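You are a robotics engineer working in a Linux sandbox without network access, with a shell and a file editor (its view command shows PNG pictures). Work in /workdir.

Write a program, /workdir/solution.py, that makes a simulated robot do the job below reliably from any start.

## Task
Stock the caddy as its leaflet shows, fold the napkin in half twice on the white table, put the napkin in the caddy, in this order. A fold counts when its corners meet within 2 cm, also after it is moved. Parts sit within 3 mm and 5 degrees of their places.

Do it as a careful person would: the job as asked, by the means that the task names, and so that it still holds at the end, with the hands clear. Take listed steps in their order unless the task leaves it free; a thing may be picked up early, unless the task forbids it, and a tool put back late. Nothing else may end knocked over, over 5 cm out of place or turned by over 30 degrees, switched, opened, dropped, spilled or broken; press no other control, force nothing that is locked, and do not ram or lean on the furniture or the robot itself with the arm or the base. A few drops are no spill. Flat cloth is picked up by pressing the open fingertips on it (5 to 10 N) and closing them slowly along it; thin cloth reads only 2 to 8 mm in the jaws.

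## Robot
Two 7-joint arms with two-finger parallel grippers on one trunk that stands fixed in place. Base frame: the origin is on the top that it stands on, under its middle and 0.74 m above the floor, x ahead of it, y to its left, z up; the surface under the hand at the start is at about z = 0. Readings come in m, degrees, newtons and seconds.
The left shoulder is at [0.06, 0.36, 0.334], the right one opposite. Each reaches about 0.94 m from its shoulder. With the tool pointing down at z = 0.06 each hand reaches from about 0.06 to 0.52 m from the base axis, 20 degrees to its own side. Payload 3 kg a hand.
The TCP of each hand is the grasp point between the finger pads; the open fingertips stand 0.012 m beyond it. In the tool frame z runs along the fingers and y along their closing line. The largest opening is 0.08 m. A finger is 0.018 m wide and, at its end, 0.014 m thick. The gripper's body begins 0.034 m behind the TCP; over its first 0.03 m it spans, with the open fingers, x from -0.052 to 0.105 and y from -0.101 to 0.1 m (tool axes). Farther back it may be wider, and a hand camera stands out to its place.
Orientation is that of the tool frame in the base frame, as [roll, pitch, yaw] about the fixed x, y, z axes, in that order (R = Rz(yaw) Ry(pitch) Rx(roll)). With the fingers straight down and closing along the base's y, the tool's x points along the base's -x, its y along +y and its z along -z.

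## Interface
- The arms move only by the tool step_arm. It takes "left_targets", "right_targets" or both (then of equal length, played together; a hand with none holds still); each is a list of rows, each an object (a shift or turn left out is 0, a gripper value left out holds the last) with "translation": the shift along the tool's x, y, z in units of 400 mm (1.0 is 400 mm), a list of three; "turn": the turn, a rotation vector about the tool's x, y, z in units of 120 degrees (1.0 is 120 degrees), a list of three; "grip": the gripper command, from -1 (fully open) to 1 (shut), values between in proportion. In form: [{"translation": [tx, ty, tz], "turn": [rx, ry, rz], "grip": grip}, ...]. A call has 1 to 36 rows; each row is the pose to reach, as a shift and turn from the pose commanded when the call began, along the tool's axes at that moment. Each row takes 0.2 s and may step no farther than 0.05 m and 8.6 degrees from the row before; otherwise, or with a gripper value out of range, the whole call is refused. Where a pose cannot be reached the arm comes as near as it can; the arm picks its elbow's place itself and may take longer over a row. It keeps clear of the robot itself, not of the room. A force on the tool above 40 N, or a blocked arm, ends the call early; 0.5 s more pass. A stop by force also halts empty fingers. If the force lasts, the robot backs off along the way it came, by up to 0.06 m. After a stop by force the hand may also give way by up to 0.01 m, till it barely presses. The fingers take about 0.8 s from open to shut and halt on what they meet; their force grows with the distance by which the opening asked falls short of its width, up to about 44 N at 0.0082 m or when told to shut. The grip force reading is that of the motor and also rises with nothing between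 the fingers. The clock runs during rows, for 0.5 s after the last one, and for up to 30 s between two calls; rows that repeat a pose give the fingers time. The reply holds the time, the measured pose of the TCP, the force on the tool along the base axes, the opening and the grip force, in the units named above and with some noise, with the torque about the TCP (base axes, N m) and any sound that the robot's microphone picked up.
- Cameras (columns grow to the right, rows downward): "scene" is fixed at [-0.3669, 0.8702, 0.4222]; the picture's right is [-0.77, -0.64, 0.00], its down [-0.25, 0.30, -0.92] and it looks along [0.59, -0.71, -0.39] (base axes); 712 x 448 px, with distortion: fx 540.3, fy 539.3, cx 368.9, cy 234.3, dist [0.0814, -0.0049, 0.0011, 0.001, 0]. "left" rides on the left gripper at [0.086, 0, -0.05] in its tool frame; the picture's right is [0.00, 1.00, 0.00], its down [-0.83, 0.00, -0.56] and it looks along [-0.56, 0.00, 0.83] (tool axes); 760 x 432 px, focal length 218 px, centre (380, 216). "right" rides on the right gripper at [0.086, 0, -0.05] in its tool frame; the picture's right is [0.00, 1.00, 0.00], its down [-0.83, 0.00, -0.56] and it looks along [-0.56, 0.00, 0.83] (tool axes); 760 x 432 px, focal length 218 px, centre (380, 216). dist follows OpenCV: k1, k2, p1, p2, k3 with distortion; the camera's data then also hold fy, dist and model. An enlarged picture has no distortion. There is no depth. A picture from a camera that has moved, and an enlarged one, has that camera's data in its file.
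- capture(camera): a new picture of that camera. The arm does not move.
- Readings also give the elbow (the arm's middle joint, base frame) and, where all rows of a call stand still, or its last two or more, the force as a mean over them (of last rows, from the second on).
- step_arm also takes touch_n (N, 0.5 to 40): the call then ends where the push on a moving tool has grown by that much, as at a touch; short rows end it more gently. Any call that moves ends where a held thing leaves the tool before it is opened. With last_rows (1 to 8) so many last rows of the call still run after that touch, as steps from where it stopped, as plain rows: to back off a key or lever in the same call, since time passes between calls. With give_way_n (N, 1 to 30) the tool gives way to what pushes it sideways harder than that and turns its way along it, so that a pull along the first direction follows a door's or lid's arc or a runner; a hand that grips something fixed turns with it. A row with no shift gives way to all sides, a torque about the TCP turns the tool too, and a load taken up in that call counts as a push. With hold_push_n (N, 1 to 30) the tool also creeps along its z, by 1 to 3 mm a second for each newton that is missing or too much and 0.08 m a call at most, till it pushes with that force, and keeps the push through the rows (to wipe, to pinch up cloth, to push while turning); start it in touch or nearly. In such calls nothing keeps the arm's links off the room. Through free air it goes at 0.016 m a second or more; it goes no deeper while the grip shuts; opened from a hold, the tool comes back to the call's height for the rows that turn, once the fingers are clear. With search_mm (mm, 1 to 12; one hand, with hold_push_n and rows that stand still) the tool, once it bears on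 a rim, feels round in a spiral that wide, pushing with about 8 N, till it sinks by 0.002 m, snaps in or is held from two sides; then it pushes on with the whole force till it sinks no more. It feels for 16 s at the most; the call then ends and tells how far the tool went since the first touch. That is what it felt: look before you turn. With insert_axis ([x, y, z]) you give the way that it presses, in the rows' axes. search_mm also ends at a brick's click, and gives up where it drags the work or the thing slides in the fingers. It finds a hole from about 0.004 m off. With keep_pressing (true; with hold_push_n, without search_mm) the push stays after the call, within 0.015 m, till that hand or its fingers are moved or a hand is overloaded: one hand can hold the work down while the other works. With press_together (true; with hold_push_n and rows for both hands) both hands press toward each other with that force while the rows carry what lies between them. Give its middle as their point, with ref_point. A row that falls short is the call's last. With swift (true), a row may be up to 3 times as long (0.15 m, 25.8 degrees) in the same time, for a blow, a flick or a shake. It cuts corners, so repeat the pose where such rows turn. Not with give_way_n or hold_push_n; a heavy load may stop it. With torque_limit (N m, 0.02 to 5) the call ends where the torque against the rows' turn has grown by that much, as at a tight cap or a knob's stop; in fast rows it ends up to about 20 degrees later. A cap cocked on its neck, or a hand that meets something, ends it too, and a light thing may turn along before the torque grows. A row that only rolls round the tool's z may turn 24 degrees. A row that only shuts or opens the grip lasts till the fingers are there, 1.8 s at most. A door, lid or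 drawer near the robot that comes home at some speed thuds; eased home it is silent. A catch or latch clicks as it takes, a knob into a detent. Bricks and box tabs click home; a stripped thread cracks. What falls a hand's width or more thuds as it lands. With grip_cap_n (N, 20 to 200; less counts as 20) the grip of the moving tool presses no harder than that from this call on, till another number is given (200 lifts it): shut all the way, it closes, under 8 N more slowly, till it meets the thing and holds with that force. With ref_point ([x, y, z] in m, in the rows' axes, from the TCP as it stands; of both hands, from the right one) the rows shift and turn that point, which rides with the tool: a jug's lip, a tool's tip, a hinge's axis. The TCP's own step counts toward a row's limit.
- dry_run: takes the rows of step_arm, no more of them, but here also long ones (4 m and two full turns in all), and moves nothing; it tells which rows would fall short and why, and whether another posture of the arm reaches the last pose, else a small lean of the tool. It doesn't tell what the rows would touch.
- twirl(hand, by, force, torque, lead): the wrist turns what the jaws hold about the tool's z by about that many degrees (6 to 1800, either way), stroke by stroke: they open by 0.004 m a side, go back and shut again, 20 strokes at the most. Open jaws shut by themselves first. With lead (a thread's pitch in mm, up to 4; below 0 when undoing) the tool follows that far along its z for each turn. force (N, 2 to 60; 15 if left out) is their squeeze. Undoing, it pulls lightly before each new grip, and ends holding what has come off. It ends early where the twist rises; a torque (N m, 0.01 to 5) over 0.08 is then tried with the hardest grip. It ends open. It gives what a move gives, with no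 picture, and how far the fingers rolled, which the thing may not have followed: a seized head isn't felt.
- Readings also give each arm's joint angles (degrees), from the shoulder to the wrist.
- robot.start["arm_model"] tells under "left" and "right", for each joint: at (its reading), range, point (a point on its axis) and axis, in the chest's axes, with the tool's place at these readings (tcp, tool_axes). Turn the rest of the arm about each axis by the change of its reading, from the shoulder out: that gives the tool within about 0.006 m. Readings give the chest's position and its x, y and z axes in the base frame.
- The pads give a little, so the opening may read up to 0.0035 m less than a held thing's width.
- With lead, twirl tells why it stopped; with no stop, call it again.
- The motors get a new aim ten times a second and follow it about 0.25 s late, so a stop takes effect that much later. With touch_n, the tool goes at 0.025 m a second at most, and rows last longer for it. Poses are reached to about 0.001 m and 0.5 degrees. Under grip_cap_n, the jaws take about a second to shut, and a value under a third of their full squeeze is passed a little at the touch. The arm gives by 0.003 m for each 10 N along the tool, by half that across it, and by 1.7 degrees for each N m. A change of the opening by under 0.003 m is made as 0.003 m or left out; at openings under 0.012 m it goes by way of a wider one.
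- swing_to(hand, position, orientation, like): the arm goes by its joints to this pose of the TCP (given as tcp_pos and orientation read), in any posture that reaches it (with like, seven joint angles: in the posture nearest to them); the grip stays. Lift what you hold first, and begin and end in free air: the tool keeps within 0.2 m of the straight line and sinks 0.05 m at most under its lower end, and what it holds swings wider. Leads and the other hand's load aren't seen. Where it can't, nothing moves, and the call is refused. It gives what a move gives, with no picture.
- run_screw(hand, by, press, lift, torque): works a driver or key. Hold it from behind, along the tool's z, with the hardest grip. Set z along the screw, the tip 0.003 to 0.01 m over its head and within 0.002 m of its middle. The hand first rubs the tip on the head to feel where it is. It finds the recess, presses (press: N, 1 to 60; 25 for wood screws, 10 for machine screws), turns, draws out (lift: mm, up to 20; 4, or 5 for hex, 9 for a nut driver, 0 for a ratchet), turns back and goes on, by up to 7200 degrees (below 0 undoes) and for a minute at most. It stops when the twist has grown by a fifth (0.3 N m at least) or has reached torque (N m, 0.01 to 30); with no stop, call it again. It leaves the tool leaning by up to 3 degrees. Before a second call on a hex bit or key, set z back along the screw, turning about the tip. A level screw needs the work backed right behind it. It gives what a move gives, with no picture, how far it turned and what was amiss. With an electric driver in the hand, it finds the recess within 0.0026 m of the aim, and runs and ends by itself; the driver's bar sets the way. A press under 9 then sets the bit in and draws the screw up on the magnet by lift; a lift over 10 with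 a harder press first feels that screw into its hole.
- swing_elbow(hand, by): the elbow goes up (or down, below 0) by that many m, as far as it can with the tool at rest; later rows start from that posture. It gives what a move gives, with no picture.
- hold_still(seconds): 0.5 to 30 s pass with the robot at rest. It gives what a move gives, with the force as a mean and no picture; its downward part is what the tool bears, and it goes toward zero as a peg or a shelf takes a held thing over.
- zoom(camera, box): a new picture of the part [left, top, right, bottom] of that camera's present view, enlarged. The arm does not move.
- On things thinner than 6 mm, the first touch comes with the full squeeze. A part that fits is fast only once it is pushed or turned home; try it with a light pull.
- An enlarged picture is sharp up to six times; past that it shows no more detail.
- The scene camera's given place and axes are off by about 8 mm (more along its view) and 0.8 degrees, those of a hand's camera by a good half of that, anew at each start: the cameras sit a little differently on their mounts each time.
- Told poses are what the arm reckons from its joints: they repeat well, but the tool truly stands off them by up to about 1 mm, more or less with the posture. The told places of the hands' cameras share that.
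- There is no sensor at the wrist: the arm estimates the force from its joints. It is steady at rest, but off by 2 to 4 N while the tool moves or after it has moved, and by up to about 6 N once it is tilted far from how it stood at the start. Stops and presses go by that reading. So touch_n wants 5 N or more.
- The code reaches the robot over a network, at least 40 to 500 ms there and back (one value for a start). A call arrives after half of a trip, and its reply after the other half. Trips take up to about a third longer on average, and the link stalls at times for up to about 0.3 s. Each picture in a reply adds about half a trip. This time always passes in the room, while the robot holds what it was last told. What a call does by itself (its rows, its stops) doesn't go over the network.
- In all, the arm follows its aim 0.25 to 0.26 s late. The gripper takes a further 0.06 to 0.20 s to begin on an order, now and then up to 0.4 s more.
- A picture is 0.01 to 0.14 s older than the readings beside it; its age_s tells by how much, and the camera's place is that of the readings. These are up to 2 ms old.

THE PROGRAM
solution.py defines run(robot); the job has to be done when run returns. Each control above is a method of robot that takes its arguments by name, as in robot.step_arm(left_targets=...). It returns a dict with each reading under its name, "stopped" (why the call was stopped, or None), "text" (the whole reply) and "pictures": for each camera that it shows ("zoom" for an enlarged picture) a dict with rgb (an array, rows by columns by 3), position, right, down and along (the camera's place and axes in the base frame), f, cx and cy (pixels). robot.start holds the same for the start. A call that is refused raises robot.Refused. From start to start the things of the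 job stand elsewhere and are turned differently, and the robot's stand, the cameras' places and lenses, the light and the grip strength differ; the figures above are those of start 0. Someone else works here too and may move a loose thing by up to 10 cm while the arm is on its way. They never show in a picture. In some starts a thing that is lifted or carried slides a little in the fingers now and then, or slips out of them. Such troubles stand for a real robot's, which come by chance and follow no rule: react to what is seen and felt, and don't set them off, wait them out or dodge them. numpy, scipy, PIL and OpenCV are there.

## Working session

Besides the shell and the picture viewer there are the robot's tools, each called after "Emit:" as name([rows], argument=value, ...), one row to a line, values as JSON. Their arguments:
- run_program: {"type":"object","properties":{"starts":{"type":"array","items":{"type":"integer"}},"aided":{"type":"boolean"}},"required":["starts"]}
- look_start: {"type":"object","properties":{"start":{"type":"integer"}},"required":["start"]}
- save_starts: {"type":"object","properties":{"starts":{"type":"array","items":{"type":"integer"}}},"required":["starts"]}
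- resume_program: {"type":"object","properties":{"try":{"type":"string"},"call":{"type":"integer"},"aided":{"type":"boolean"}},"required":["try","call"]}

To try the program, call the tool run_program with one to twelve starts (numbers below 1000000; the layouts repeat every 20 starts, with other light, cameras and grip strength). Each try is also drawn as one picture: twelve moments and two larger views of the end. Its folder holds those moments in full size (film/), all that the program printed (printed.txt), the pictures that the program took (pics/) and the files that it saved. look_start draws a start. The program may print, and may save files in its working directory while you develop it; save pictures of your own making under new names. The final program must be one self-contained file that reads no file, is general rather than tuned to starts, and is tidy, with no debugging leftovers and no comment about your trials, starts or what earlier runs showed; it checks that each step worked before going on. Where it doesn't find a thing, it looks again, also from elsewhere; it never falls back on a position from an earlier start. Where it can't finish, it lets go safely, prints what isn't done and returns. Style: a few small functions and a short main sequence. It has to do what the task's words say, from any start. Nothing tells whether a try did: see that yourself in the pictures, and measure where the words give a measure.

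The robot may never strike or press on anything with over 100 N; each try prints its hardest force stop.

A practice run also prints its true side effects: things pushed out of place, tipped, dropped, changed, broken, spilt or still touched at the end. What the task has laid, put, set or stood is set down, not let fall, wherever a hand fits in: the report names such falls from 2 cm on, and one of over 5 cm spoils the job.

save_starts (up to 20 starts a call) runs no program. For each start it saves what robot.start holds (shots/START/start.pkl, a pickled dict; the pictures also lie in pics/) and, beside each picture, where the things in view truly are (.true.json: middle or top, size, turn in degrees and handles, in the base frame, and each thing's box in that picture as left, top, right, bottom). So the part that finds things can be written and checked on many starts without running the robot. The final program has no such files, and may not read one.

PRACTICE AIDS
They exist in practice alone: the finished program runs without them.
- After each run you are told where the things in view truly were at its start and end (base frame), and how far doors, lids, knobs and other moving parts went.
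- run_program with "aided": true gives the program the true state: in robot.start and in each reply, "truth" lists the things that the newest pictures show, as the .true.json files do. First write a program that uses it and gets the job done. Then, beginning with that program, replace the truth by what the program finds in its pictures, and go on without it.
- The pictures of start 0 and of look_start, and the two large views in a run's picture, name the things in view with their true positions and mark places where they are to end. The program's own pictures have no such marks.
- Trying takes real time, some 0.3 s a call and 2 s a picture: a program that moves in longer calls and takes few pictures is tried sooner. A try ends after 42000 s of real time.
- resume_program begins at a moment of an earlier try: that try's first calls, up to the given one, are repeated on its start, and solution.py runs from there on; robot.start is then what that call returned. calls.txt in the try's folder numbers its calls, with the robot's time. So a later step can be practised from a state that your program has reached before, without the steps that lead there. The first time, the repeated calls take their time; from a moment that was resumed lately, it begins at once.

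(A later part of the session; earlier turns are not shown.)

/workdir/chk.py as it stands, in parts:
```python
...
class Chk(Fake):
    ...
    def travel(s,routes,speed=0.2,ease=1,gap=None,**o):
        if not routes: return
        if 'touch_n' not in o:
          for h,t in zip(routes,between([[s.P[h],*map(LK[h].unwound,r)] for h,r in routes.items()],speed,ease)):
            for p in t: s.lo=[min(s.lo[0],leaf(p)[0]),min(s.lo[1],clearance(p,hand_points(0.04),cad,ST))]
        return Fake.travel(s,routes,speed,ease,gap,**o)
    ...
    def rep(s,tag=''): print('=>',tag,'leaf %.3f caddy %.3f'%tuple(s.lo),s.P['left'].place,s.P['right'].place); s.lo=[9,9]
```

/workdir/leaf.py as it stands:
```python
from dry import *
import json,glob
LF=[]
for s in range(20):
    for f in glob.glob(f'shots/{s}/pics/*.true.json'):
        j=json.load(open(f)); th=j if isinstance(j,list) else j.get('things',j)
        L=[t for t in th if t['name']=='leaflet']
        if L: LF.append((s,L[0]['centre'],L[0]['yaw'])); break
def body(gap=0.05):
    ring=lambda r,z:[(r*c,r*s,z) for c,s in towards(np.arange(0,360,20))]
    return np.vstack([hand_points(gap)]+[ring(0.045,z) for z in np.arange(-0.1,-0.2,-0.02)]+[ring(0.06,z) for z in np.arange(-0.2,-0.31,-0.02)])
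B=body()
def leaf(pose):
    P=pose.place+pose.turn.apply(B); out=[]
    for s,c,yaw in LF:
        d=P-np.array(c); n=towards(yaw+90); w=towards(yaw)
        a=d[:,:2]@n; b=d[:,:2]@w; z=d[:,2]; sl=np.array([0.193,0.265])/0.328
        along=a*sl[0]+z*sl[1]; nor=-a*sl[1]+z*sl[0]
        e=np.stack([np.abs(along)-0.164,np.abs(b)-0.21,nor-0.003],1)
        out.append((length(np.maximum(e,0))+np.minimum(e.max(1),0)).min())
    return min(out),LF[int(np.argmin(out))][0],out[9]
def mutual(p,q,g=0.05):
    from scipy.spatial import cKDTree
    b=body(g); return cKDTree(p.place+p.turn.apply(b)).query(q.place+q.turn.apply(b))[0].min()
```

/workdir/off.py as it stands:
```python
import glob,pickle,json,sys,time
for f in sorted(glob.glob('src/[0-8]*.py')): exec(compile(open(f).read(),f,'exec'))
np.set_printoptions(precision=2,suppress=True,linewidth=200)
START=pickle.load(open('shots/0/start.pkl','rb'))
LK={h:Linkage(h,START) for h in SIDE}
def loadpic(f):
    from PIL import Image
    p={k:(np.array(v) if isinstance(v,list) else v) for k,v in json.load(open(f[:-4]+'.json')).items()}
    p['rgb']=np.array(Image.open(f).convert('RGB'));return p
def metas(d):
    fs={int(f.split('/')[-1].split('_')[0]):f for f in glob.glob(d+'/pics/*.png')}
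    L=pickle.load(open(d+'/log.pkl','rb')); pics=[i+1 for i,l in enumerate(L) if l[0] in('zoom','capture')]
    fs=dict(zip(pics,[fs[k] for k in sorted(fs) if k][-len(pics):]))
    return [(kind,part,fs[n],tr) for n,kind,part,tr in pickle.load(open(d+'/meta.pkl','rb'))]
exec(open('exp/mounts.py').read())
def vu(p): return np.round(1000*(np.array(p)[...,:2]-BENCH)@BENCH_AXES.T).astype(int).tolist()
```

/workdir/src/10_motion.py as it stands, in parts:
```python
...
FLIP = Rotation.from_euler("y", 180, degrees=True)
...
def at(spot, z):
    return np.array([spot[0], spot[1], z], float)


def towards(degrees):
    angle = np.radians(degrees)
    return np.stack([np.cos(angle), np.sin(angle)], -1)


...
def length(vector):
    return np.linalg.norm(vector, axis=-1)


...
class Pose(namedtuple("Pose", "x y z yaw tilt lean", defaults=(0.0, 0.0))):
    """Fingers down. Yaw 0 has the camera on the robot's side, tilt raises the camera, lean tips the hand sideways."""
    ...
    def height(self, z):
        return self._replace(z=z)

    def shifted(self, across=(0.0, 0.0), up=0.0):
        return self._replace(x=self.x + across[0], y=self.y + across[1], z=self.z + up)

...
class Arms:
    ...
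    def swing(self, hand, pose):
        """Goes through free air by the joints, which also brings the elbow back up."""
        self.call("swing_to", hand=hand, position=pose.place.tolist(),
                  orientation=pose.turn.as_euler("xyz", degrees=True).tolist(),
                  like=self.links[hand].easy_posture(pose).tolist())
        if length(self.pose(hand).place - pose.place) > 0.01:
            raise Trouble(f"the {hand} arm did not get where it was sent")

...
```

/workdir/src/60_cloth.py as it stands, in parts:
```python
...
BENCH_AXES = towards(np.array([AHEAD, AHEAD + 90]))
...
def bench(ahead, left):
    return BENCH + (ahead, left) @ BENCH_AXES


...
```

```bash
cd /workdir; cat src/40_stock.py src/50_clothsight.py; for f in dev cl e23 w10 w9 mounts; do echo "#### $f"; cat exp/$f.py | cut -c1-400; done
```

```text
# ---------------------------------------------------------------- stocking

OVER_PARTS = 0.16


def hand_points(gap):
    """Points that fill the fingers, the gripper's body, its camera and the wrist, in the tool's axes."""
    boxes = [((-0.009, 0.009), (gap / 2, gap / 2 + 0.014), (-0.01, 0.012)),
             ((-0.01, 0.01), (gap / 2, gap / 2 + 0.03), (-0.034, -0.015)),
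             ((-0.03, 0.03), (0, 0.101), (-0.1, -0.034)),
             ((-0.055, -0.03), (0, 0.016), (-0.08, -0.045)),
             ((0.075, 0.11), (0, 0.016), (-0.08, -0.045)),
             ((0.03, 0.11), (0, 0.016), (-0.1, -0.07)),
             ((-0.05, 0.05), (0, 0.05), (-0.28, -0.27))]
    half = np.array([point for box in boxes
                     for point in product(*(np.linspace(*span, int(np.ptp(span) / 0.012) + 2) for span in box))])
    return np.vstack([half, half * (1, -1, 1)])


def clearance(pose, hand, caddy, standing):
    """The hand's room from the caddy and the parts. On the outer side it has to keep close over the caddy."""
    points = pose.place + pose.turn.apply(hand)
    spots, heights = points[:, :2], points[:, 2]
    frame = np.max([caddy.beyond(spots), -caddy.beyond(spots, TRAY_SIZE, TRAY_MIDDLE), heights - CADDY_TOP], 0)
    room = [frame.min(), spots[:, 1].min() - caddy.corners[:, 1].min() + 0.045]
    for part, foot in standing.items():
        away, over = length(spots - foot[:2]), heights - foot[2]
        room += [np.maximum(away - part.radius, over - 0.65 * part.height).min(),
                 np.maximum(away - max(part.mark.radii) - 0.002, over - part.height).min()]
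    return min(room)


def carrying_route(part, pick, put, standing):
    """From the grasp to above the place, no higher than it takes to pass over what stands near the way."""
    way = np.linspace(pick.spot, put.spot, 20)
    level = max(pick.z + 0.06, put.z + 0.045)
    for other, foot in standing.items():
        near = length(way - foot[:2]).min() < other.radius + part.radius + 0.015
        level = max(level, foot[2] + other.height + (part.grip_height + 0.015 if near else 0.005))
    bend = pick.shifted(0.15 * (put.spot - pick.spot)) if pick.tilt else pick
    lookout = put.z + (0.075 if part.seat == TRAY_FLOOR else 0.1)
    return [pick.shifted(up=0.025), bend.height(level), put.height(max(level, lookout))]


def plan_transfer(links, part, source, caddy, standing):
    """The roomiest and most upright way of holding the hand in which the arm can make the whole transfer."""
    hand = hand_points(part.grip_width + 0.014)
    options = []
    for tilt in (0, 5, 15, 25, 32):
        ends = [{yaw: links.unwound(Pose(*foot, yaw, tilt).shifted(up=part.grip_height)) for yaw in range(0, 360, 5)}
                for foot in (source, caddy.seat(part))]
        rooms = [{yaw: clearance(pose, hand, caddy, standing) for yaw, pose in end.items()} for end in ends]
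        for yaw, spin in product(ends[0], range(-150, 181, 30)):
            pick, put = ends[0][yaw], ends[1][(yaw + spin) % 360]
            room = min(rooms[0][yaw], rooms[1][(yaw + spin) % 360], 0.01)
            strain = sum(abs(pose.yaw - heading(pose.spot - links.shoulder)) for pose in (pick, put))
            if room > 0:
                options.append((tilt + abs(spin) + strain / 20 - 3000 * room, pick, put))
    hopeless = set()
    for _, pick, put in sorted(options):
        if pick not in hopeless:
            route = [pick, *carrying_route(part, pick, put, standing), put]
            if links.follows(links.easy_posture(put), between([route[::-1]])[0], 2.5):
                return pick, put
            hopeless.add(pick)
    raise Trouble(f"there is no safe way to move the {part.name}")


def sighted(arms, mark, foot):
    """How far off its expected place a thing under the hand stands."""
    view = look(arms, foot[:2], 0.045, foot[2] + mark.height)
    found, score = pinpoint(view, mark, foot, 0.005)
    print('     sighted',np.round(1000*(found-foot)[:2],1),'%.2f/%.2f'%(score,pinpoint(view, mark, foot, 0.025)[1])) #DEBUG
    if score < max(0.17, 0.65 * pinpoint(view, mark, foot, 0.025)[1]):
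        raise Trouble("something is not where it should stand")
    return (found - foot)[:2]


def holds(arms, part):
    return abs(arms.gap("right") - part.grip_width + 0.001) < 0.004


def take(arms, part, foot, pick, route):
    halfway = route[-1].shifted((pick.spot - route[-1].spot) / 2)
    arms.move("right", arms.pose("right").height(OVER_PARTS), halfway.height(OVER_PARTS), route[1],
              gap=part.grip_width + 0.014)
    pick = pick.shifted(sighted(arms, part.mark, foot))
    arms.settle("right", pick.height(foot[2] + part.height + 0.022))
    if arms.move("right", pick, speed=0.025, touch_n=8)["stopped"] and arms.pose("right").z > pick.z + 0.003:
        raise Trouble(f"the fingers met something beside the {part.name}")
    arms.settle("right", pick)
    arms.grip(["right"], [0])
    if not holds(arms, part):
        raise Trouble(f"the {part.name} is not between the fingers")
    arms.move("right", *route[:2], route[2])


def lower_into_place(arms, part, put):
    """Lowers the part by touch. Where it meets a rim, it is lifted off and tried close by."""
    depth = (CADDY_TOP if part.seat == TRAY_FLOOR else TRAY_FLOOR + PARTS[part.hole].height) - part.seat
    ways = towards(put.yaw + np.array([0, 180, 90, 270, 45, 225, 135, 315]))
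    for offset in [(0, 0), *(0.002 * ways[:4]), *(0.004 * ways)]:
        over = put.shifted(offset, depth + 0.01)
        arms.settle("right", arms.pose("right").height(over.z), over, speed=0.1)
        arms.move("right", put.shifted(offset, -0.005), speed=0.015, touch_n=6)
        print('     lowered',np.round(1000*np.array(offset),1),round(1000*(arms.pose('right').z-put.z),1)) #DEBUG
        if not holds(arms, part):
            raise Trouble(f"the {part.name} slipped out")
        if arms.pose("right").z < put.z + 0.55 * depth:
            return
    raise Trouble(f"the {part.name} does not go into its place")


def place(arms, part, caddy, placed, put):
    if not holds(arms, part):
        raise Trouble(f"the {part.name} slipped out")
    offset = sighted(arms, *caddy.uppermost(part.hole, placed))
    lower_into_place(arms, part, put.shifted(offset))
    if part.name.endswith("cap"):
        reply = arms.grip(["right"], [0] * 8, hold_push_n=28, insert_axis=put.turn.inv().apply(-UP).tolist())
        if "snap" not in reply["text"] and arms.pose("right").z > put.z + 0.0005:
            raise Trouble(f"the {part.name} did not click")
    arms.grip(["right"], [part.grip_width + 0.012])
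    arms.move("right", arms.pose("right").shifted(up=0.07))
    sighted(arms, part.mark, caddy.seat(part) + at(offset, 0))


def stock_caddy(arms):
    caddy, feet = survey(arms, [], PARTS)
    for count, part in enumerate(PARTS):
        placed, waiting = PARTS[:count], PARTS[count + 1:]
        in_hand = False
        for tries_left in range(3, -1, -1):
            print(part.name,arms.now['time_s']) #DEBUG
            try:
                if in_hand:
                    put = put.shifted(caddy.seat(part)[:2] - put.spot)
                    arms.move("right", put.height(arms.pose("right").z))
                else:
                    twin = min((other for other in feet if other.mark == part.mark and other not in placed),
                               key=lambda other: length(feet[other] - caddy.seat(part)))
                    feet[part], feet[twin] = feet[twin], feet[part]
                    standing = {other: feet[other] for other in waiting}
                    standing |= {other: caddy.seat(other) for other in placed if other.hole != part.hole}
                    pick, put = plan_transfer(arms.links["right"], part, feet[part], caddy, standing)
                    take(arms, part, feet[part], pick, carrying_route(part, pick, put, standing))
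                place(arms, part, caddy, placed, put)
                break
            except Trouble as trouble:
                if not tries_left:
                    raise
                in_hand = holds(arms, part)
                arms.move("right", arms.pose("right").height(0.2))
                caddy, feet = survey(arms, placed, waiting if in_hand else [part, *waiting])
    return caddy


# ---------------------------------------------------------------- seeing the napkin

CLOTH, CHECKS = 0.33, 0.029
Edge = namedtuple("Edge", "spot inward merit")


class Napkin:
    """The checked cloth as it lies in a chart. Its outline runs anticlockwise."""

    def __init__(self, chart):
        red, yellow, _ = np.moveaxis(chart.shades, 2, 0)
        self.chart, dye = chart, red - 0.6 * np.maximum(yellow, 0)
        patches, count = ndimage.label(closed(opened(dye > 0.09, 1), 10))
        checks = ndimage.sum_labels(dye > 0.5, patches, np.arange(count + 1))
        if checks[1:].max(initial=0) < 1000:
            raise Trouble("the napkin is not in sight")
        self.mask = ndimage.binary_fill_holes(patches == 1 + checks[1:].argmax())
        self.outline = chart.outline(self.mask)
        self.spots, self.shade = chart.grid[self.mask], chart.logs[self.mask][:, 1]
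        self.area, self.middle = len(self.spots) * chart.step ** 2, self.spots.mean(0)
        self.heaped = self.area < 0.53 * CLOTH ** 2

    def nearest(self, spots):
        return self.outline[length(self.outline - spots[..., None, :]).argmin(-1)]

    def weave(self, spot, bearing):
        """How clearly the checks near a spot run along and across the bearing, as they do along a hem."""
        near = length(self.spots - spot) < 0.045
        spots, shade = self.spots[near][::3], self.shade[near][::3]
        bearings = bearing + np.arange(-9, 10, 3)
        waves = [np.exp(2j * np.pi / CHECKS * spots @ towards(bearings + side).T) for side in (0, 90)]
        return np.abs((shade - shade.mean()) @ waves).min(0).max() / (len(shade) * shade.std())

    def tips(self):
        """The outline's sharp points. The merit is high at the cloth's own corners."""
        around = towards(np.arange(0, 360, 5)) * np.array([0.02, 0.028, 0.036])[:, None, None]
        covered = self.chart.read(self.mask, self.outline[:, None, None] + around)
        angles = 360 * covered.mean((1, 2))
        tips = []
        for index in np.argsort(angles)[:np.sum(angles < 150)]:
            spot, inward = self.outline[index], heading(around[covered[index]].sum(0))
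            if all(length(spot - tip.spot) > 0.03 for tip in tips):
                tips.append(Edge(spot, inward, self.weave(spot, inward + 45) - abs(angles[index] - 88) / 150))
        return tips

    def edges(self):
        """Spots all along the outline. The merit is high at hems and low at folds."""
        chords = np.roll(self.outline, -30, 0) - np.roll(self.outline, 30, 0)
        return [Edge(spot, heading(chord) + 90, self.weave(spot, heading(chord)))
                for spot, chord in zip(self.outline[::8], chords[::8])]

    def sides(self):
        """Both ends of each straight stretch of the outline, the longest first."""
        ends = cv2.approxPolyDP(np.float32(self.outline), 0.025, True)[:, 0].astype(float)
        return sorted(zip(ends, np.roll(ends, -1, 0)), key=lambda side: -length(side[1] - side[0]))

    def bears(self, grasp):
        """Whether both fingertips would stand on cloth."""
        pads = np.array(list(product((-0.007, 0.007), (-0.029, -0.02, 0.02, 0.029))))
        return self.chart.read(self.mask, grasp.spot + pads @ towards(grasp.yaw + np.array([0, 90]))).all()

    def frame(self, bearing):
        """The corners where four lines along its edges meet, anticlockwise from the near right one."""
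        middle, size, angle = cv2.minAreaRect(np.float32(self.outline))
        shares = (self.outline - middle) @ towards(np.array([angle, angle + 90])).T / size
        sectors = angle + heading(shares.T)
        lines = []
        for outward in wrapped(angle, bearing, 90) + np.array([180, 270, 0, 90]):
            edge = np.float32(1000 * self.outline[np.abs(wrapped(sectors - outward)) < 40])
            way, through = cv2.fitLine(edge, cv2.DIST_HUBER, 0, 0, 0).reshape(2, 2) / 1000
            lines.append(np.cross(at(through, 1), at(way, 0)))
        corners = np.cross(lines, np.roll(lines, -1, 0))
        return corners[:, :2] / corners[:, 2:]
#### dev

import time, pickle
from itertools import combinations
np.set_printoptions(precision=4, suppress=True, linewidth=200)
LOG=[]
_call=Arms.call
STD=('time_s','left_','right_','chest','left j','right j')
def _dbg(self,name,**kw):
    if self.now['time_s']>CAP: raise RuntimeError('cap')
    r=_call(self,name,**kw)
    LOG.append((name,kw,{k:v for k,v in self.now.items() if k not in('pictures','arm_model')}))
    if name in('step_arm','hold_still','swing_to','swing_elbow') and VERB:
        hs=[h for h in SIDE if h+'_targets' in kw or kw.get('hand')==h] or SIDE
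        extra=' | '.join(l for l in r['text'].split('\n') if not l.startswith(STD))
        opt={k:v for k,v in kw.items() if 'targets' not in k and k not in('position','orientation','like','hand','insert_axis')}
        print(f"#{len(LOG)} t={r['time_s']}",*[f"{h[0]} {self.pose(h).place} {np.round(self.pose(h)[3:]).astype(int)} F{r[h+'_ft_force']} g{self.gap(h)}/{r[h+'_grasp_force']}" for h in hs],opt or '',extra[:170])
    return r
Arms.call=_dbg
VERB=False
Trouble.__init__=lambda s,m:(print('TROUBLE',m),Exception.__init__(s,m))[1]
CAP=200
def dump():
    pickle.dump(LOG,open('log.pkl','wb'))
def truth(arms,name):
    return [t for t in arms.now.get('truth',[]) if t['name']==name]
def run(robot):
    t=time.time()
    try: main(Arms(robot))
    except Exception as e:
        import traceback; print('EXC',repr(e),[(f.name,f.lineno) for f in traceback.extract_tb(e.__traceback__)])
    finally:
        dump(); print('real',time.time()-t, time.strftime('%H:%M:%S')); print('.\n'*3+' '*2500)
KEYS= [(0.5487, -0.1106, 0.3148), (0.5551, -0.0698, 0.2702), (0.5526, -0.0891, 0.3403), (0.5119, -0.0772, 0.2455), (0.6273, -0.0347, 0.3399), (0.5533, -0.0859, 0.2898), (0.4854, -0.0008, 0.3099), (0.5508, -0.1007, 0.2924), (0.5492, -0.1087, 0.2578), (0.5919, -0.1164, 0.2392), (0.5491, -0.1075, 0.2732), (0.5564, -0.0925, 0.2858), (0.4851, -0.0014, 0.3195), (0.5563, -0.06, 0.2754), (0.567, -0.0413, 
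def which(a):
    d=np.linalg.norm(np.array(KEYS)-a.pose('left').place,axis=1)
    return int(d.argmin()) if d.min()<0.002 else None
META=[]
def note(a,kind,part=None):
    META.append((len(LOG),kind,part,a.now.get('truth'))); pickle.dump(META,open('meta.pkl','wb'))

def P(*v): return np.array(v,float)
def nap(a):
    t=truth(a,'napkin')
    if t:
        c=np.array(t[0]['own_corners'])
        print('   napkin',t[0]['own_corners'],t[0]['lies_open'],t[0]['top_z'])
        return c
#### cl

def P(*v): return np.array(v,float)
def vu(p): return np.round(1000*(np.array(p)[...,:2]-BENCH)@BENCH_AXES.T).astype(int).tolist()
def nap(a,tag=''):
    t=truth(a,'napkin')
    if t:
        c=np.array(t[0]['own_corners'])
        print('   T',tag,vu(c),'z',np.round(c[:,2]*1000).astype(int),'open',t[0]['lies_open'],'top',t[0]['top_z'])
        return c
def gaps(c,tag=''):
    if c is not None: print('   GAPS',tag,{f'{i}{j}':int(1000*length(c[i]-c[j])) for i,j in combinations(range(4),2) if length(c[i]-c[j])<0.12})
_look=look
KIND=['survey']
def look(a,*x):
    v=_look(a,*x); note(a,KIND[0])
    if KIND[0]!='survey': nap(a,KIND[0])
    return v
def shot(a,tag,cam='right',box=None):
    a.call('zoom',camera=cam,box=box) if box else a.call('capture',camera=cam)
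    note(a,tag); return nap(a,tag)
def corners(a):
    t=truth(a,'napkin'); return np.array(t[0]['own_corners']) if t else None
def draglay(a,h,d,drop,run,z1=0.02):
    p=a.pose(h)
    return [p.height(drop+0.03).shifted(-0.02*d),p.height(drop+0.03).shifted((run-drop-0.05)*d),p.height(drop-0.02).shifted((run-drop+0.02)*d),p.height(0.035).shifted((run-0.025)*d),p.height(z1).shifted(run*d)]
def begin(a):
    s=which(a); a.mount=np.array(MOUNTS[s]); a.swing('left',ASIDE['left']); return s

def cz(a,tag):
    t=truth(a,'napkin')
    if t: c=np.array(t[0]['own_corners']); print('  ',tag,str(vu(c)).replace(', ',','),np.round(1000*c[:,2]).astype(int),t[0]['top_z'])
#### e23
def main(a):
    global CAP,GIVE_UP,DRY
    s=which(a); DRY=s in CLOTH_ONLY; CAP=400 if DRY else 600
    if DRY: a.mount=np.array(MOUNTS[s]); caddy=Caddy(0.357,-0.52,0)
    a.swing('left',ASIDE['left'])
    if not DRY: caddy=stock_caddy(a); a.move('right',a.pose('right').height(0.22),gap=WIDEST); print('MOUNT',a.mount.round(5).tolist(),caddy)
    GIVE_UP=CAP-130
    for _ in range(3):
      try:
        KIND[0]='spread'; square_up(a,spread(a))
        q=lying(a,(0.26,0.345),(0.31,0.35),0.025); print('   skew %.1f'%np.degrees((q[2]-q[1])@(q[1:3].sum(0)-q[::3].sum(0))/0.33/0.59))
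        fold_first(a,q); KIND[0]='fold1'
        fold_second(a,lying(a,(0.14,0.182),(0.29,0.36),0.03)); KIND[0]='fold2'
        stow(a,lying(a,(0.13,0.2),(0.13,0.2),0.03),caddy); KIND[0]='carry'
        if DRY: return see_napkin(a)
        a.move('right',Pose(0.42,-0.5,0.25,0,30)); look(a,caddy.spot(),0.2,0.01)
        return gaps(corners(a),'3')
      except Trouble: pass
_see=see_napkin
def see_napkin(a):
    n=_see(a); print("   A%.2f"%(n.area/CLOTH**2))
    if KIND[0]!='spread': cz(a,KIND[0]); gaps(corners(a))
    return n
CLOTH_ONLY=(1,2,3,5,6,9)
#### w10
V=BENCH_AXES[1]
def rolled(p,bearing,angle):
    lean,tilt,yaw=(Rotation.from_rotvec(at(towards(bearing+90),0)*angle,degrees=True)*p.turn*FLIP).as_euler('xyz',degrees=True)
    return p._replace(yaw=yaw,tilt=tilt,lean=lean)
def both(a,depth=0.043,push=8,top=0.09,z=0.048,lean=30,extra=0.0,v0=-0.184,v1=0.146,ur=-0.069,ul=0.056,out=0.014):
    w=depth+out; v=v0+depth-w/2
    R=eased(a,'right',Pose(*bench(ur,v),0.045,40,0,2)); L=Pose(*bench(ul,v),0.045,40,33,2)
    a.swing('right',R.height(0.1)); a.move('right',R,gap=w)
    gather(a,{'right':R},w,push,pinning=V); cz(a,'R'); shot(a,'R')
    R=a.pose('right')._replace(tilt=0,lean=0,z=0.022); a.move('right',R); cz(a,'R0')
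    a.swing('left',L.shifted(0.04*BENCH_AXES[0],0.07)); a.move('left',L,gap=w)
    gather(a,{'left':L},w,push,pinning=V); cz(a,'L'); shot(a,'L','left')
    run=v1-v0-2*depth+extra; L=a.pose('left')._replace(lean=0)
    arc={h:[rolled(p.shifted(run/2*(1-c)*V).height(0.025+(z-0.025)*(1-c)/2+top*s),130,lean*min(1,(1-c)*0.6)) for c,s in towards(np.arange(30,181,25))] for h,p in (('left',L),('right',R))}
    a.travel(arc,speed=0.12); shot(a,'down'); shot(a,'down','left'); cz(a,'down')
    a.grip(SIDE,[0.015,0.03],np.outer([0.002,0.004],V)); cz(a,'open')
    a.travel({h:[a.pose(h).shifted(0.04*V,0.03)] for h in SIDE},speed=0.1); cz(a,'off')
    a.travel({h:[a.pose(h).height(0.15)] for h in SIDE})
def main(a):
    global CAP
    CAP=1000; a.mount=np.array(MOUNTS[1]); test(a); a.swing('left',Pose(0.43,0.36,0.32,0))
    KIND[0]='fold2'; a.swing('right',Pose(*bench(0.07,0.06),0.17,40,25)); shot(a,'end'); gaps(corners(a),'2'); cz(a,'end')
#### w9
V=BENCH_AXES[1]
def conv(a,frm=0.05,depth=0.046,push=10,top=0.09,z=0.052,lean=38,extra=0.0,v0=-0.184,v1=0.146,uh=0.076,tilt=8):
    hand='right'; w=depth+0.012; p=Pose(*bench(uh-frm,v0+depth-w/2),0.045,40,tilt,2)
    a.swing(hand,p.height(0.1)); a.move(hand,p,gap=w)
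    gather(a,{hand:p},w,push,pinning=V); cz(a,'edge')
    p=a.pose(hand); run=v1-v0-2*depth+extra
    arc=[p.shifted(run/2*(1-c)*V).height(0.025+(z-0.025)*(1-c)/2+top*s)._replace(lean=-lean*min(1,(1-c)*0.8)) for c,s in towards(np.arange(30,181,25))]
    a.move(hand,*arc[:3],speed=0.12); shot(a,'top',hand); cz(a,'top')
    a.move(hand,*arc[3:],speed=0.12); shot(a,'down',hand); cz(a,'down')
    a.grip([hand],[0.015,0.03],np.outer([0.002,0.004],V)); cz(a,'open')
    a.move(hand,a.pose(hand).shifted(0.04*V,0.03),speed=0.1); cz(a,'off'); shot(a,'off',hand)
    a.move(hand,a.pose(hand).height(0.15)._replace(lean=0))
def main(a):
    global CAP
    CAP=1000; a.mount=np.array(MOUNTS[1]); a.swing('left',Pose(0.43,0.36,0.32,0)); test(a)
    KIND[0]='fold2'; a.swing('right',Pose(*bench(0.07,0.06),0.17,40,25)); shot(a,'end'); gaps(corners(a),'2'); cz(a,'end')
#### mounts

MOUNTS={0: [-0.0002, 0.00117, 0.01656, 0.00115, -0.00339, -0.00244], 1: [0.00098, -0.00397, -0.00179, 0.00277, -0.00521, -0.00148], 2: [-0.0021, -0.00162, -0.00543, 0.00172, 0.00071, -0.00011], 3: [0.00231, -0.00021, -0.00252, 0.00878, -0.00437, -0.00299], 4: [-0.0014, 0.00308, 0.00374, 0.00502, -0.00057, 0.00144], 5: [0.00162, -0.00066, -0.00565, 0.00247, 0.00485, 0.00273], 6: [-0.00251, 0.00013,
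```

View /workdir/start0/pics/000_scene.png

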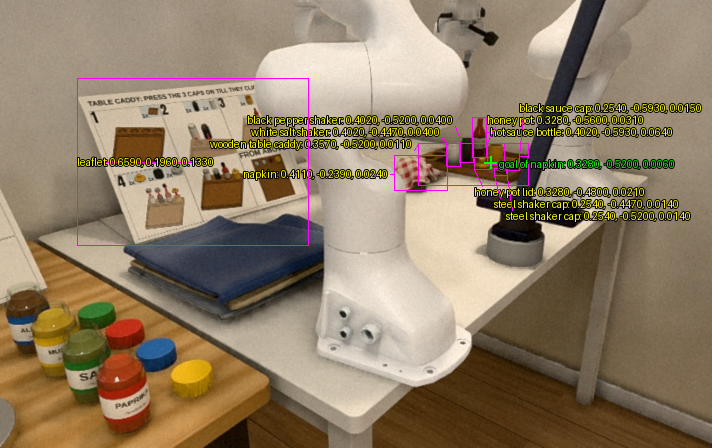

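```bash
cd /workdir; cat chk.py; echo ------; cat k1.py; echo -----; cat dry.py | head -30
```

```text
from leaf import *
cad=Caddy(0.357,-0.52,0); ST={p:cad.seat(p) for p in PARTS}
class Chk(Fake):
    lo=[9,9]
    def travel(s,routes,speed=0.2,ease=1,gap=None,**o):
        if not routes: return
        if 'touch_n' not in o:
          for h,t in zip(routes,between([[s.P[h],*map(LK[h].unwound,r)] for h,r in routes.items()],speed,ease)):
            for p in t: s.lo=[min(s.lo[0],leaf(p)[0]),min(s.lo[1],clearance(p,hand_points(0.04),cad,ST))]
        return Fake.travel(s,routes,speed,ease,gap,**o)
    def grip(s,hands,gaps,shifts=0.0,rises=0.0,**o):
        mv=list(zip(np.broadcast_to(shifts,(len(gaps),2)),np.broadcast_to(rises,len(gaps))))
        s.now['stopped']=None; s.now['time_s']=0
        return s.travel({h:[s.P[h].shifted(*m) for m in mv] for h in hands})
    def rep(s,tag=''): print('=>',tag,'leaf %.3f caddy %.3f'%tuple(s.lo),s.P['left'].place,s.P['right'].place); s.lo=[9,9]
------
from chk import *
V=BENCH_AXES[1]
def rolled(p,bearing,angle):
    lean,tilt,yaw=(Rotation.from_rotvec(at(towards(bearing+90),0)*angle,degrees=True)*p.turn*FLIP).as_euler('xyz',degrees=True)
    return p._replace(yaw=yaw,tilt=tilt,lean=lean)
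for du,dv,lean in ((0,0,30),(0,0,0),(0.02,-0.02,30),(0.02,0,30),(0.0,-0.03,30),(0.03,-0.03,20)):
    a=Chk(); a.taut=1
    R=Pose(*bench(-0.07+du,-0.14+dv),0.02,40,0); L=Pose(*bench(0.055+du,-0.14+dv),0.022,40,33)
    a.swing('right',R); a.swing('left',L); print('R rad %.3f'%length(R.spot-LK['right'].shoulder),'L rad %.3f'%length(L.spot-LK['left'].shoulder),a.now['left_joint angles'].round())
    run=0.24
    arc={h:[rolled(p.shifted(run/2*(1-c)*V).height(0.025+0.025*(1-c)/2+0.09*s),130,lean*min(1,(1-c)*0.6)) for c,s in towards(np.arange(30,181,25))] for h,p in (('left',L),('right',R))}
    a.travel(arc); a.travel({h:[t[-1].shifted(0.04*V,0.03)] for h,t in arc.items()}); a.rep(str((du,dv,lean))); print('  mutual %.3f %.3f'%(mutual(L,R),mutual(arc['left'][-1],arc['right'][-1])),np.round(arc['left'][-1],2),a.now['right_joint angles'].round(),a.now['left_joint angles'].round())
-----
from off import *
import off
class Fake(Arms):
    def __init__(s): s.links=LK; s.now={'left_ft_force':np.zeros(3),'right_ft_force':np.zeros(3)}; s.P={}; s.failed_spots=[]
    def pose(s,h): return s.P[h]
    def call(s,*a,**k): pass
    def rows(s,*a,**k): pass
    def gap(s,h): return 0.002
    def swing(s,h,p): p=LK[h].unwound(p); s.P[h]=p; s.now[h+'_joint angles']=LK[h].easy_posture(p)
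    def travel(s,routes,speed=0.2,ease=1,gap=None,**o):
        lines=[[s.P[h],*map(LK[h].unwound,r)] for h,r in routes.items()]
        T=dict(zip(routes,between(lines,speed,ease)))
        if 'touch_n' in o and len(T)==2:
            k=1+sum(length(l.spot-r.spot)<s.taut for l,r in zip(T['left'],T['right'])); T={h:t[:k] for h,t in T.items()}
        for h,t in T.items():
            q=s.now[h+'_joint angles']; ok=LK[h].follows(q,t); m=99;e=-9
            for p in t:
                q=LK[h].solve(q,p); lo,hi=LK[h].model['range'].T; m=min(m,*(q-lo),*(hi-q)); e=max(e,SIDE[h]*(LK[h].forward(q)[3][3][1]-LK[h].shoulder[1]))
            s.now[h+'_joint angles']=q; s.P[h]=t[-1]; print(f"{h[0]}{'' if ok else '!!'}{m:.0f}/{e*100:.0f}",end=' ')
        return {'stopped':None}
```

```bash
cd /workdir; cat > k2.py <<'E'
from chk import *
V=BENCH_AXES[1]
def rolled(p,bearing,angle):
    lean,tilt,yaw=(Rotation.from_rotvec(at(towards(bearing+90),0)*angle,degrees=True)*p.turn*FLIP).as_euler('xyz',degrees=True)
    return p._replace(yaw=yaw,tilt=tilt,lean=lean)
for du,dv,lean in ((0.04,0,30),(0.055,0,30),(0.07,0,30),(0.055,0.02,30),(0.055,-0.02,30),(0.07,-0.02,30)):
    a=Chk(); a.taut=1
    R=Pose(*bench(-0.074+du,-0.17+dv),0.02,40,0); L=Pose(*bench(0.051+du,-0.17+dv),0.022,40,33)
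    a.swing('right',R); a.swing('left',L); print('R rad %.3f'%length(R.spot-LK['right'].shoulder),'L rad %.3f'%length(L.spot-LK['left'].shoulder),a.now['left_joint angles'].round())
    run=0.28
    arc={h:[rolled(p.shifted(run/2*(1-c)*V).height(0.025+0.025*(1-c)/2+0.09*s),130,lean*min(1,(1-c)*0.6)) for c,s in towards(np.arange(30,181,25))] for h,p in (('left',L),('right',R))}
    a.travel(arc); a.travel({h:[t[-1].shifted(0.04*V,0.03)] for h,t in arc.items()}); a.rep(str((du,dv,lean))); print('  mutual %.3f %.3f'%(mutual(L,R),mutual(arc['left'][-1],arc['right'][-1])),np.round(arc['left'][-1],2),a.now['right_joint angles'].round(),a.now['left_joint angles'].round())
E
python3 k2.py; cat runs/077_start1/printed.txt | head -30; tail -22 runs/077_start1/calls.txt | cut -c1-150
```

```text
R rad 0.410 L rad 0.755 [40. 68.  3. 58. 33. 64. 64.]
l34/-9 r12/-2 l27/-8 r24/-12 => (0.04, 0, 30) leaf 0.012 caddy 0.043 [0.35 0.04 0.08] [ 0.26 -0.04  0.08]
  mutual 0.012 0.012 [  0.38   0.01   0.05  22.01  28.14 -34.54] [ 54.  11.  12. 149. -44.  44.  64.] [ 19.  15.  21. 147.  95.  33. -20.]
R rad 0.423 L rad 0.756 [39. 69.  3. 56. 33. 65. 63.]
l35/-9 r15/-3 l27/-7 r27/-13 => (0.055, 0, 30) leaf 0.001 caddy 0.056 [0.36 0.05 0.08] [ 0.27 -0.03  0.08]
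  mutual 0.012 0.012 [  0.39   0.02   0.05  22.01  28.14 -34.54] [ 56.  12.   9. 146. -44.  44.  63.] [ 18.  15.  20. 147.  92.  34. -19.]
R rad 0.436 L rad 0.757 [38. 70.  3. 55. 32. 66. 63.]
l35/-8 r17/-4 l27/-7 r29/-14 => (0.07, 0, 30) leaf -0.003 caddy 0.060 [0.38 0.06 0.08] [ 0.28 -0.02  0.08]
  mutual 0.012 0.012 [  0.4    0.03   0.05  22.01  28.14 -34.54] [ 57.  14.   7. 144. -43.  45.  61.] [ 16.  15.  19. 147.  89.  35. -18.]
R rad 0.414 L rad 0.736 [39. 64.  3. 66. 34. 61. 60.]
l32/-8 r15/-3 l24/-7 r28/-14 => (0.055, 0.02, 30) leaf 0.001 caddy 0.060 [0.35 0.06 0.08] [ 0.26 -0.02  0.08]
  mutual 0.012 0.012 [  0.38   0.03   0.05  22.01  28.14 -34.54] [ 58.  13.   9. 145. -42.  46.  63.] [ 19.  13.  18. 150.  93.  35. -21.]
R rad 0.433 L rad 0.776 [39. 77.  3. 41. 31. 71. 67.]
l31/-9 r15/-3 l30/-8 r25/-12 => (0.055, -0.02, 30) leaf 0.006 caddy 0.050 [0.38 0.03 0.08] [ 0.28 -0.05  0.08]
  mutual 0.012 0.012 [  0.4    0.     0.05  22.01  28.14 -34.54] [ 53.  11.   9. 148. -46.  43.  62.] [ 17.  17.  22. 144.  90.  33. -17.]
R rad 0.446 L rad 0.777 [38. 79.  3. 37. 31. 73. 67.]
l30/-9 r18/-4 l30/-7 r28/-13 => (0.07, -0.02, 30) leaf -0.004 caddy 0.059 [0.39 0.04 0.08] [ 0.29 -0.04  0.08]
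  mutual 0.012 0.012 [  0.41   0.01   0.05  22.01  28.14 -34.54] [ 55.  13.   6. 146. -45.  43.  61.] [ 16.  17.  20. 144.  88.  34. -16.]
   reshut [('right', 0.0042, 2.1)]
   pinch ('right', [-69, -147], 40, 17, 0.0033, 15) 188
   R [[56,-195],[70,132],[64,142],[57,-185]] [2 3 1 1] 0.024
   T R [[56, -195], [70, 132], [64, 142], [57, -185]] z [2 3 1 1] open 0.48 top 0.024
   R0 [[56,-195],[70,132],[64,142],[57,-185]] [2 3 1 1] 0.033
   pinch ('left', [56, -148], 40, 33, 0.0018, 24) 201
   L [[56,-157],[70,130],[64,142],[54,-185]] [1 3 1 1] 0.03
   T L [[56, -157], [70, 130], [64, 142], [54, -185]] z [1 3 1 1] open 0.47 top 0.03
   T down [[48, 76], [70, 130], [64, 142], [-58, 6]] z [28  3  1 20] open 0.24 top 0.058
   T down [[48, 76], [70, 130], [64, 142], [-58, 6]] z [29  3  1 20] open 0.24 top 0.058
   down [[48,76],[70,130],[64,142],[-58,6]] [29  3  1 20] 0.058
   open [[56,86],[71,131],[64,142],[-58,6]] [ 4  2  1 19] 0.054
   off [[59,100],[71,131],[64,142],[-58,6]] [ 6  2  1 17] 0.029
   T end [[59, 100], [71, 131], [64, 142], [-58, 6]] z [ 6  2  1 17] open 0.25 top 0.029
   GAPS 2 {'01': 34, '02': 43, '12': 12}
   end [[59,100],[71,131],[64,142],[-58,6]] [ 6  2  1 17] 0.029
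real 215.34343695640564 17:50:26
.
.
.
                                                                                                                                                                                                                                                                                                                                                                                                                                                                                                                                                                                                                                                                                                                                                                                                                                                                                                                                                                                                                                                                                                                                                                                                                                                                                                                                                                                                                                                                                                                                                                                                                                                                                                                                                                                                                                                                                                                                                                                                                                                                                                                                                                                                                                                                                                                                                                                                                                                         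                                                                                                                                           
82 174.4 s step_arm
83 178.6 s step_arm
84 185.3 s step_arm
85 186.6 s step_arm
86 187.7 s step_arm
87 187.8 s capture
88 189.1 s step_arm
89 192.8 s swing_to
90 194.1 s step_arm
91 195.0 s step_arm
92 199.3 s step_arm
93 201.4 s step_arm
94 201.6 s capture
95 205.9 s step_arm
96 206.1 s capture
97 206.3 s capture
98 207.4 s step_arm
99 208.7 s step_arm
100 209.7 s step_arm
101 212.9 s swing_to
102 214.9 s swing_to
103 215.0 s capture
```

```bash
cd /workdir; for n in 070 076; do grep -v "^   T\|^[. ]*$" runs/${n}_start1/printed.txt | cut -c1-200; done
```

```text
   reshut [('left', 0.0075, 4.8)]
   pinch ('left', [41, 106], 40, 0, 0.0039, 23) 192
   edge [[86,-181],[69,115],[70,107],[75,-175]] [ 1 14  2  1] 0.027
   down [[88,-181],[67,-125],[68,-133],[75,-177]] [ 1 26 14  1] 0.043
   open [[88,-182],[87,-195],[80,-177],[75,-177]] [ 1 21 20  1] 0.041
   over [[88,-182],[86,-196],[80,-177],[75,-177]] [ 1 21 20  1] 0.041
   swept [[90,-181],[88,-214],[81,-199],[76,-176]] [ 1 13 15  1] 0.032
   pat [[90,-181],[89,-213],[81,-195],[76,-176]] [ 1 14 19  1] 0.032
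   patted [[90,-181],[89,-213],[80,-194],[76,-176]] [ 1 13 20  1] 0.03
   GAPS 2 {'01': 34, '02': 24, '03': 13, '12': 22, '13': 40, '23': 26}
   end [[90,-181],[89,-213],[80,-194],[76,-176]] [ 1 13 20  1] 0.03
   shape [167, 185, 170, 164] [13, 4, 3, 1] 20 dg 7
real 140.6492257118225 16:27:11
   reshut [('right', 0.0057, 3.5)]
   reshut [('right', 0.003, 11.0)]
   pinch ('right', [26, -145], 40, 8, 0.0027, 24) 197
   edge [[71,-157],[78,136],[71,147],[68,-158]] [11  3  1  6] 0.029
   top [[69,-58],[78,136],[70,146],[69,-61]] [130   3   1 121] 0.14
   down [[74,91],[78,136],[70,146],[72,82]] [46  4  1 46] 0.067
   open [[79,130],[78,136],[71,147],[80,106]] [37  3  1 42] 0.058
   off [[77,163],[78,136],[71,147],[79,138]] [ 6  2  1 16] 0.032
   GAPS 2 {'01': 27, '02': 17, '03': 27, '12': 12, '13': 14, '23': 19}
   end [[77,163],[78,136],[71,147],[79,138]] [ 6  2  1 16] 0.032
real 207.23720741271973 17:43:18
```

```bash
cd /workdir
grep -l "fold1" runs/*/printed.txt | wc -l; grep -H -E "T fold1|T hang1|skew|landed" runs/0[3-5]*/printed.txt | sed 's/runs.//; s/.printed.txt//' | cut -c1-170 | head -90
```

```text
38
030_start9:   T fold1 [[-24, -201], [-16, -189], [-20, 141], [-23, 131]] z [1 1 1 1] open 0.52 top 0.013
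031_start9:   T fold1 [[-24, -201], [-16, -189], [-20, 141], [-23, 131]] z [1 1 1 1] open 0.52 top 0.013
032_start9:   T fold1 [[-24, -201], [-16, -189], [-20, 141], [-23, 131]] z [1 1 1 1] open 0.52 top 0.013
033_start9:   T fold1 [[-24, -201], [-16, -189], [-20, 141], [-23, 131]] z [1 1 1 1] open 0.52 top 0.013
035_start10:   T hang1 [[38, -198], [39, -171], [26, 153], [26, 135]] z [68  6 23 51] open 0.12 top 0.199
035_start10:   T fold1 [[-28, -193], [87, -171], [89, 159], [-11, 136]] z [1 1 1 1] open 0.57 top 0.017
035_start4:   T hang1 [[27, -187], [5, 130], [34, 144], [47, -174]] z [29 48 42 32] open 0.12 top 0.199
035_start4:   T fold1 [[74, -182], [37, 136], [61, 150], [78, -172]] z [1 1 1 1] open 0.48 top 0.023
035_start5:   T hang1 [[8, -194], [13, 132], [37, 145], [40, -181]] z [32 41 33 34] open 0.08 top 0.198
035_start5:   T fold1 [[75, -196], [73, 138], [77, 146], [78, -181]] z [1 1 1 5] open 0.51 top 0.016
035_start8:   T hang1 [[22, -192], [28, 137], [7, 145], [20, -174]] z [33 35 33 40] open 0.1 top 0.198
035_start8:   T fold1 [[76, -191], [73, 138], [71, 150], [70, -181]] z [6 5 1 3] open 0.51 top 0.015
037_start4:   T fold1 [[72, -187], [56, 133], [70, 145], [76, -176]] z [1 1 1 2] open 0.48 top 0.024
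038_start1:   FLAT skew -0.6
038_start1:   T hang1 [[17, -189], [25, 137], [12, 145], [18, -184]] z [34 32 34 32] open 0.08 top 0.199
038_start1:   T fold1 [[75, -188], [76, 141], [70, 150], [74, -180]] z [2 3 1 1] open 0.51 top 0.017
038_start12:   FLAT skew -0.4
038_start12:   T hang1 [[28, -185], [41, 143], [23, 145], [25, -183]] z [36 30 32 31] open 0.08 top 0.198
038_start12:   T fold1 [[68, -184], [79, 147], [70, 150], [71, -181]] z [1 2 1 1] open 0.51 top 0.016
038_start13:   FLAT skew 1.8
038_start13:   T hang1 [[8, -192], [3, 133], [29, 145], [23, -184]] z [32 44 37 32] open 0.1 top 0.199
038_start13:   T fold1 [[71, -192], [75, 141], [72, 147], [76, -181]] z [1 1 8 3] open 0.52 top 0.015
041_start1:   T fold1 [[75, -188], [76, 141], [70, 150], [74, -180]] z [2 3 1 1] open 0.51 top 0.017
042_start1:   T fold1 [[75, -188], [76, 141], [70, 150], [74, -180]] z [2 3 1 1] open 0.51 top 0.017
043_start1:   T fold1 [[75, -188], [76, 141], [70, 150], [74, -180]] z [2 3 1 1] open 0.51 top 0.017
044_start1:   T fold1 [[75, -188], [76, 141], [70, 150], [74, -180]] z [2 3 1 1] open 0.51 top 0.017
045_start1:   T fold1 [[75, -188], [76, 141], [70, 150], [74, -180]] z [2 3 1 1] open 0.51 top 0.017
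045_start1:   landed [[92,6],[88,12],[69,50],[78,12]] [1 4 1 1] 0.042
046_start1:   T fold1 [[75, -188], [76, 141], [70, 150], [74, -180]] z [2 3 1 1] open 0.51 top 0.017
046_start1:   landed [[91,-6],[92,9],[90,29],[78,20]] [1 4 1 1] 0.044
047_start1:   T fold1 [[75, -188], [76, 141], [70, 150], [74, -180]] z [2 3 1 1] open 0.51 top 0.017
049_start1:   T fold1 [[75, -188], [76, 141], [70, 150], [74, -180]] z [2 3 1 1] open 0.51 top 0.017
049_start1:   landed [[90,30],[83,30],[-93,95],[-68,-2]] [1 2 1 1] 0.046
053_start1:   T fold1 [[75, -188], [76, 141], [70, 150], [74, -180]] z [2 3 1 1] open 0.51 top 0.017
053_start1:   landed [[76,24],[75,31],[-33,57],[-111,-10]] [1 2 1 1] 0.033
056_start1:   T fold1 [[75, -188], [76, 141], [70, 150], [74, -180]] z [2 3 1 1] open 0.51 top 0.017
056_start1:   landed [[95,10],[95,9],[90,28],[76,28]] [1 4 1 1] 0.039
057_start1:   skew -1.2
057_start1:   skew 4.2
057_start1:   T hang1 [[22, -184], [20, -185], [14, 145], [40, 143]] z [32 31 35 36] open 0.1 top 0.199
057_start1:   landed [[76,-181],[72,-183],[68,150],[74,149]] [1 1 1 8] 0.026
057_start1:   T fold1 [[73, -182], [70, -184], [67, 150], [74, 148]] z [1 1 1 8] open 0.5 top 0.018
057_start1:   landed [[119,-2],[88,33],[70,35],[69,34]] [ 2  1  1 10] 0.029
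057_start15:   skew 1.1
057_start15:   skew -3.5
057_start15:   T hang1 [[7, -182], [17, -189], [18, 141], [3, 141]] z [34 38 34 34] open 0.11 top 0.198
057_start15:   landed [[73,-181],[77,-188],[75,145],[70,149]] [1 1 1 1] 0.026
057_start15:   T fold1 [[71, -181], [75, -189], [74, 146], [69, 149]] z [1 1 1 1] open 0.5 top 0.019
057_start15:   landed [[-1,15],[71,2],[87,31],[7,69]] [1 1 1 1] 0.033
```

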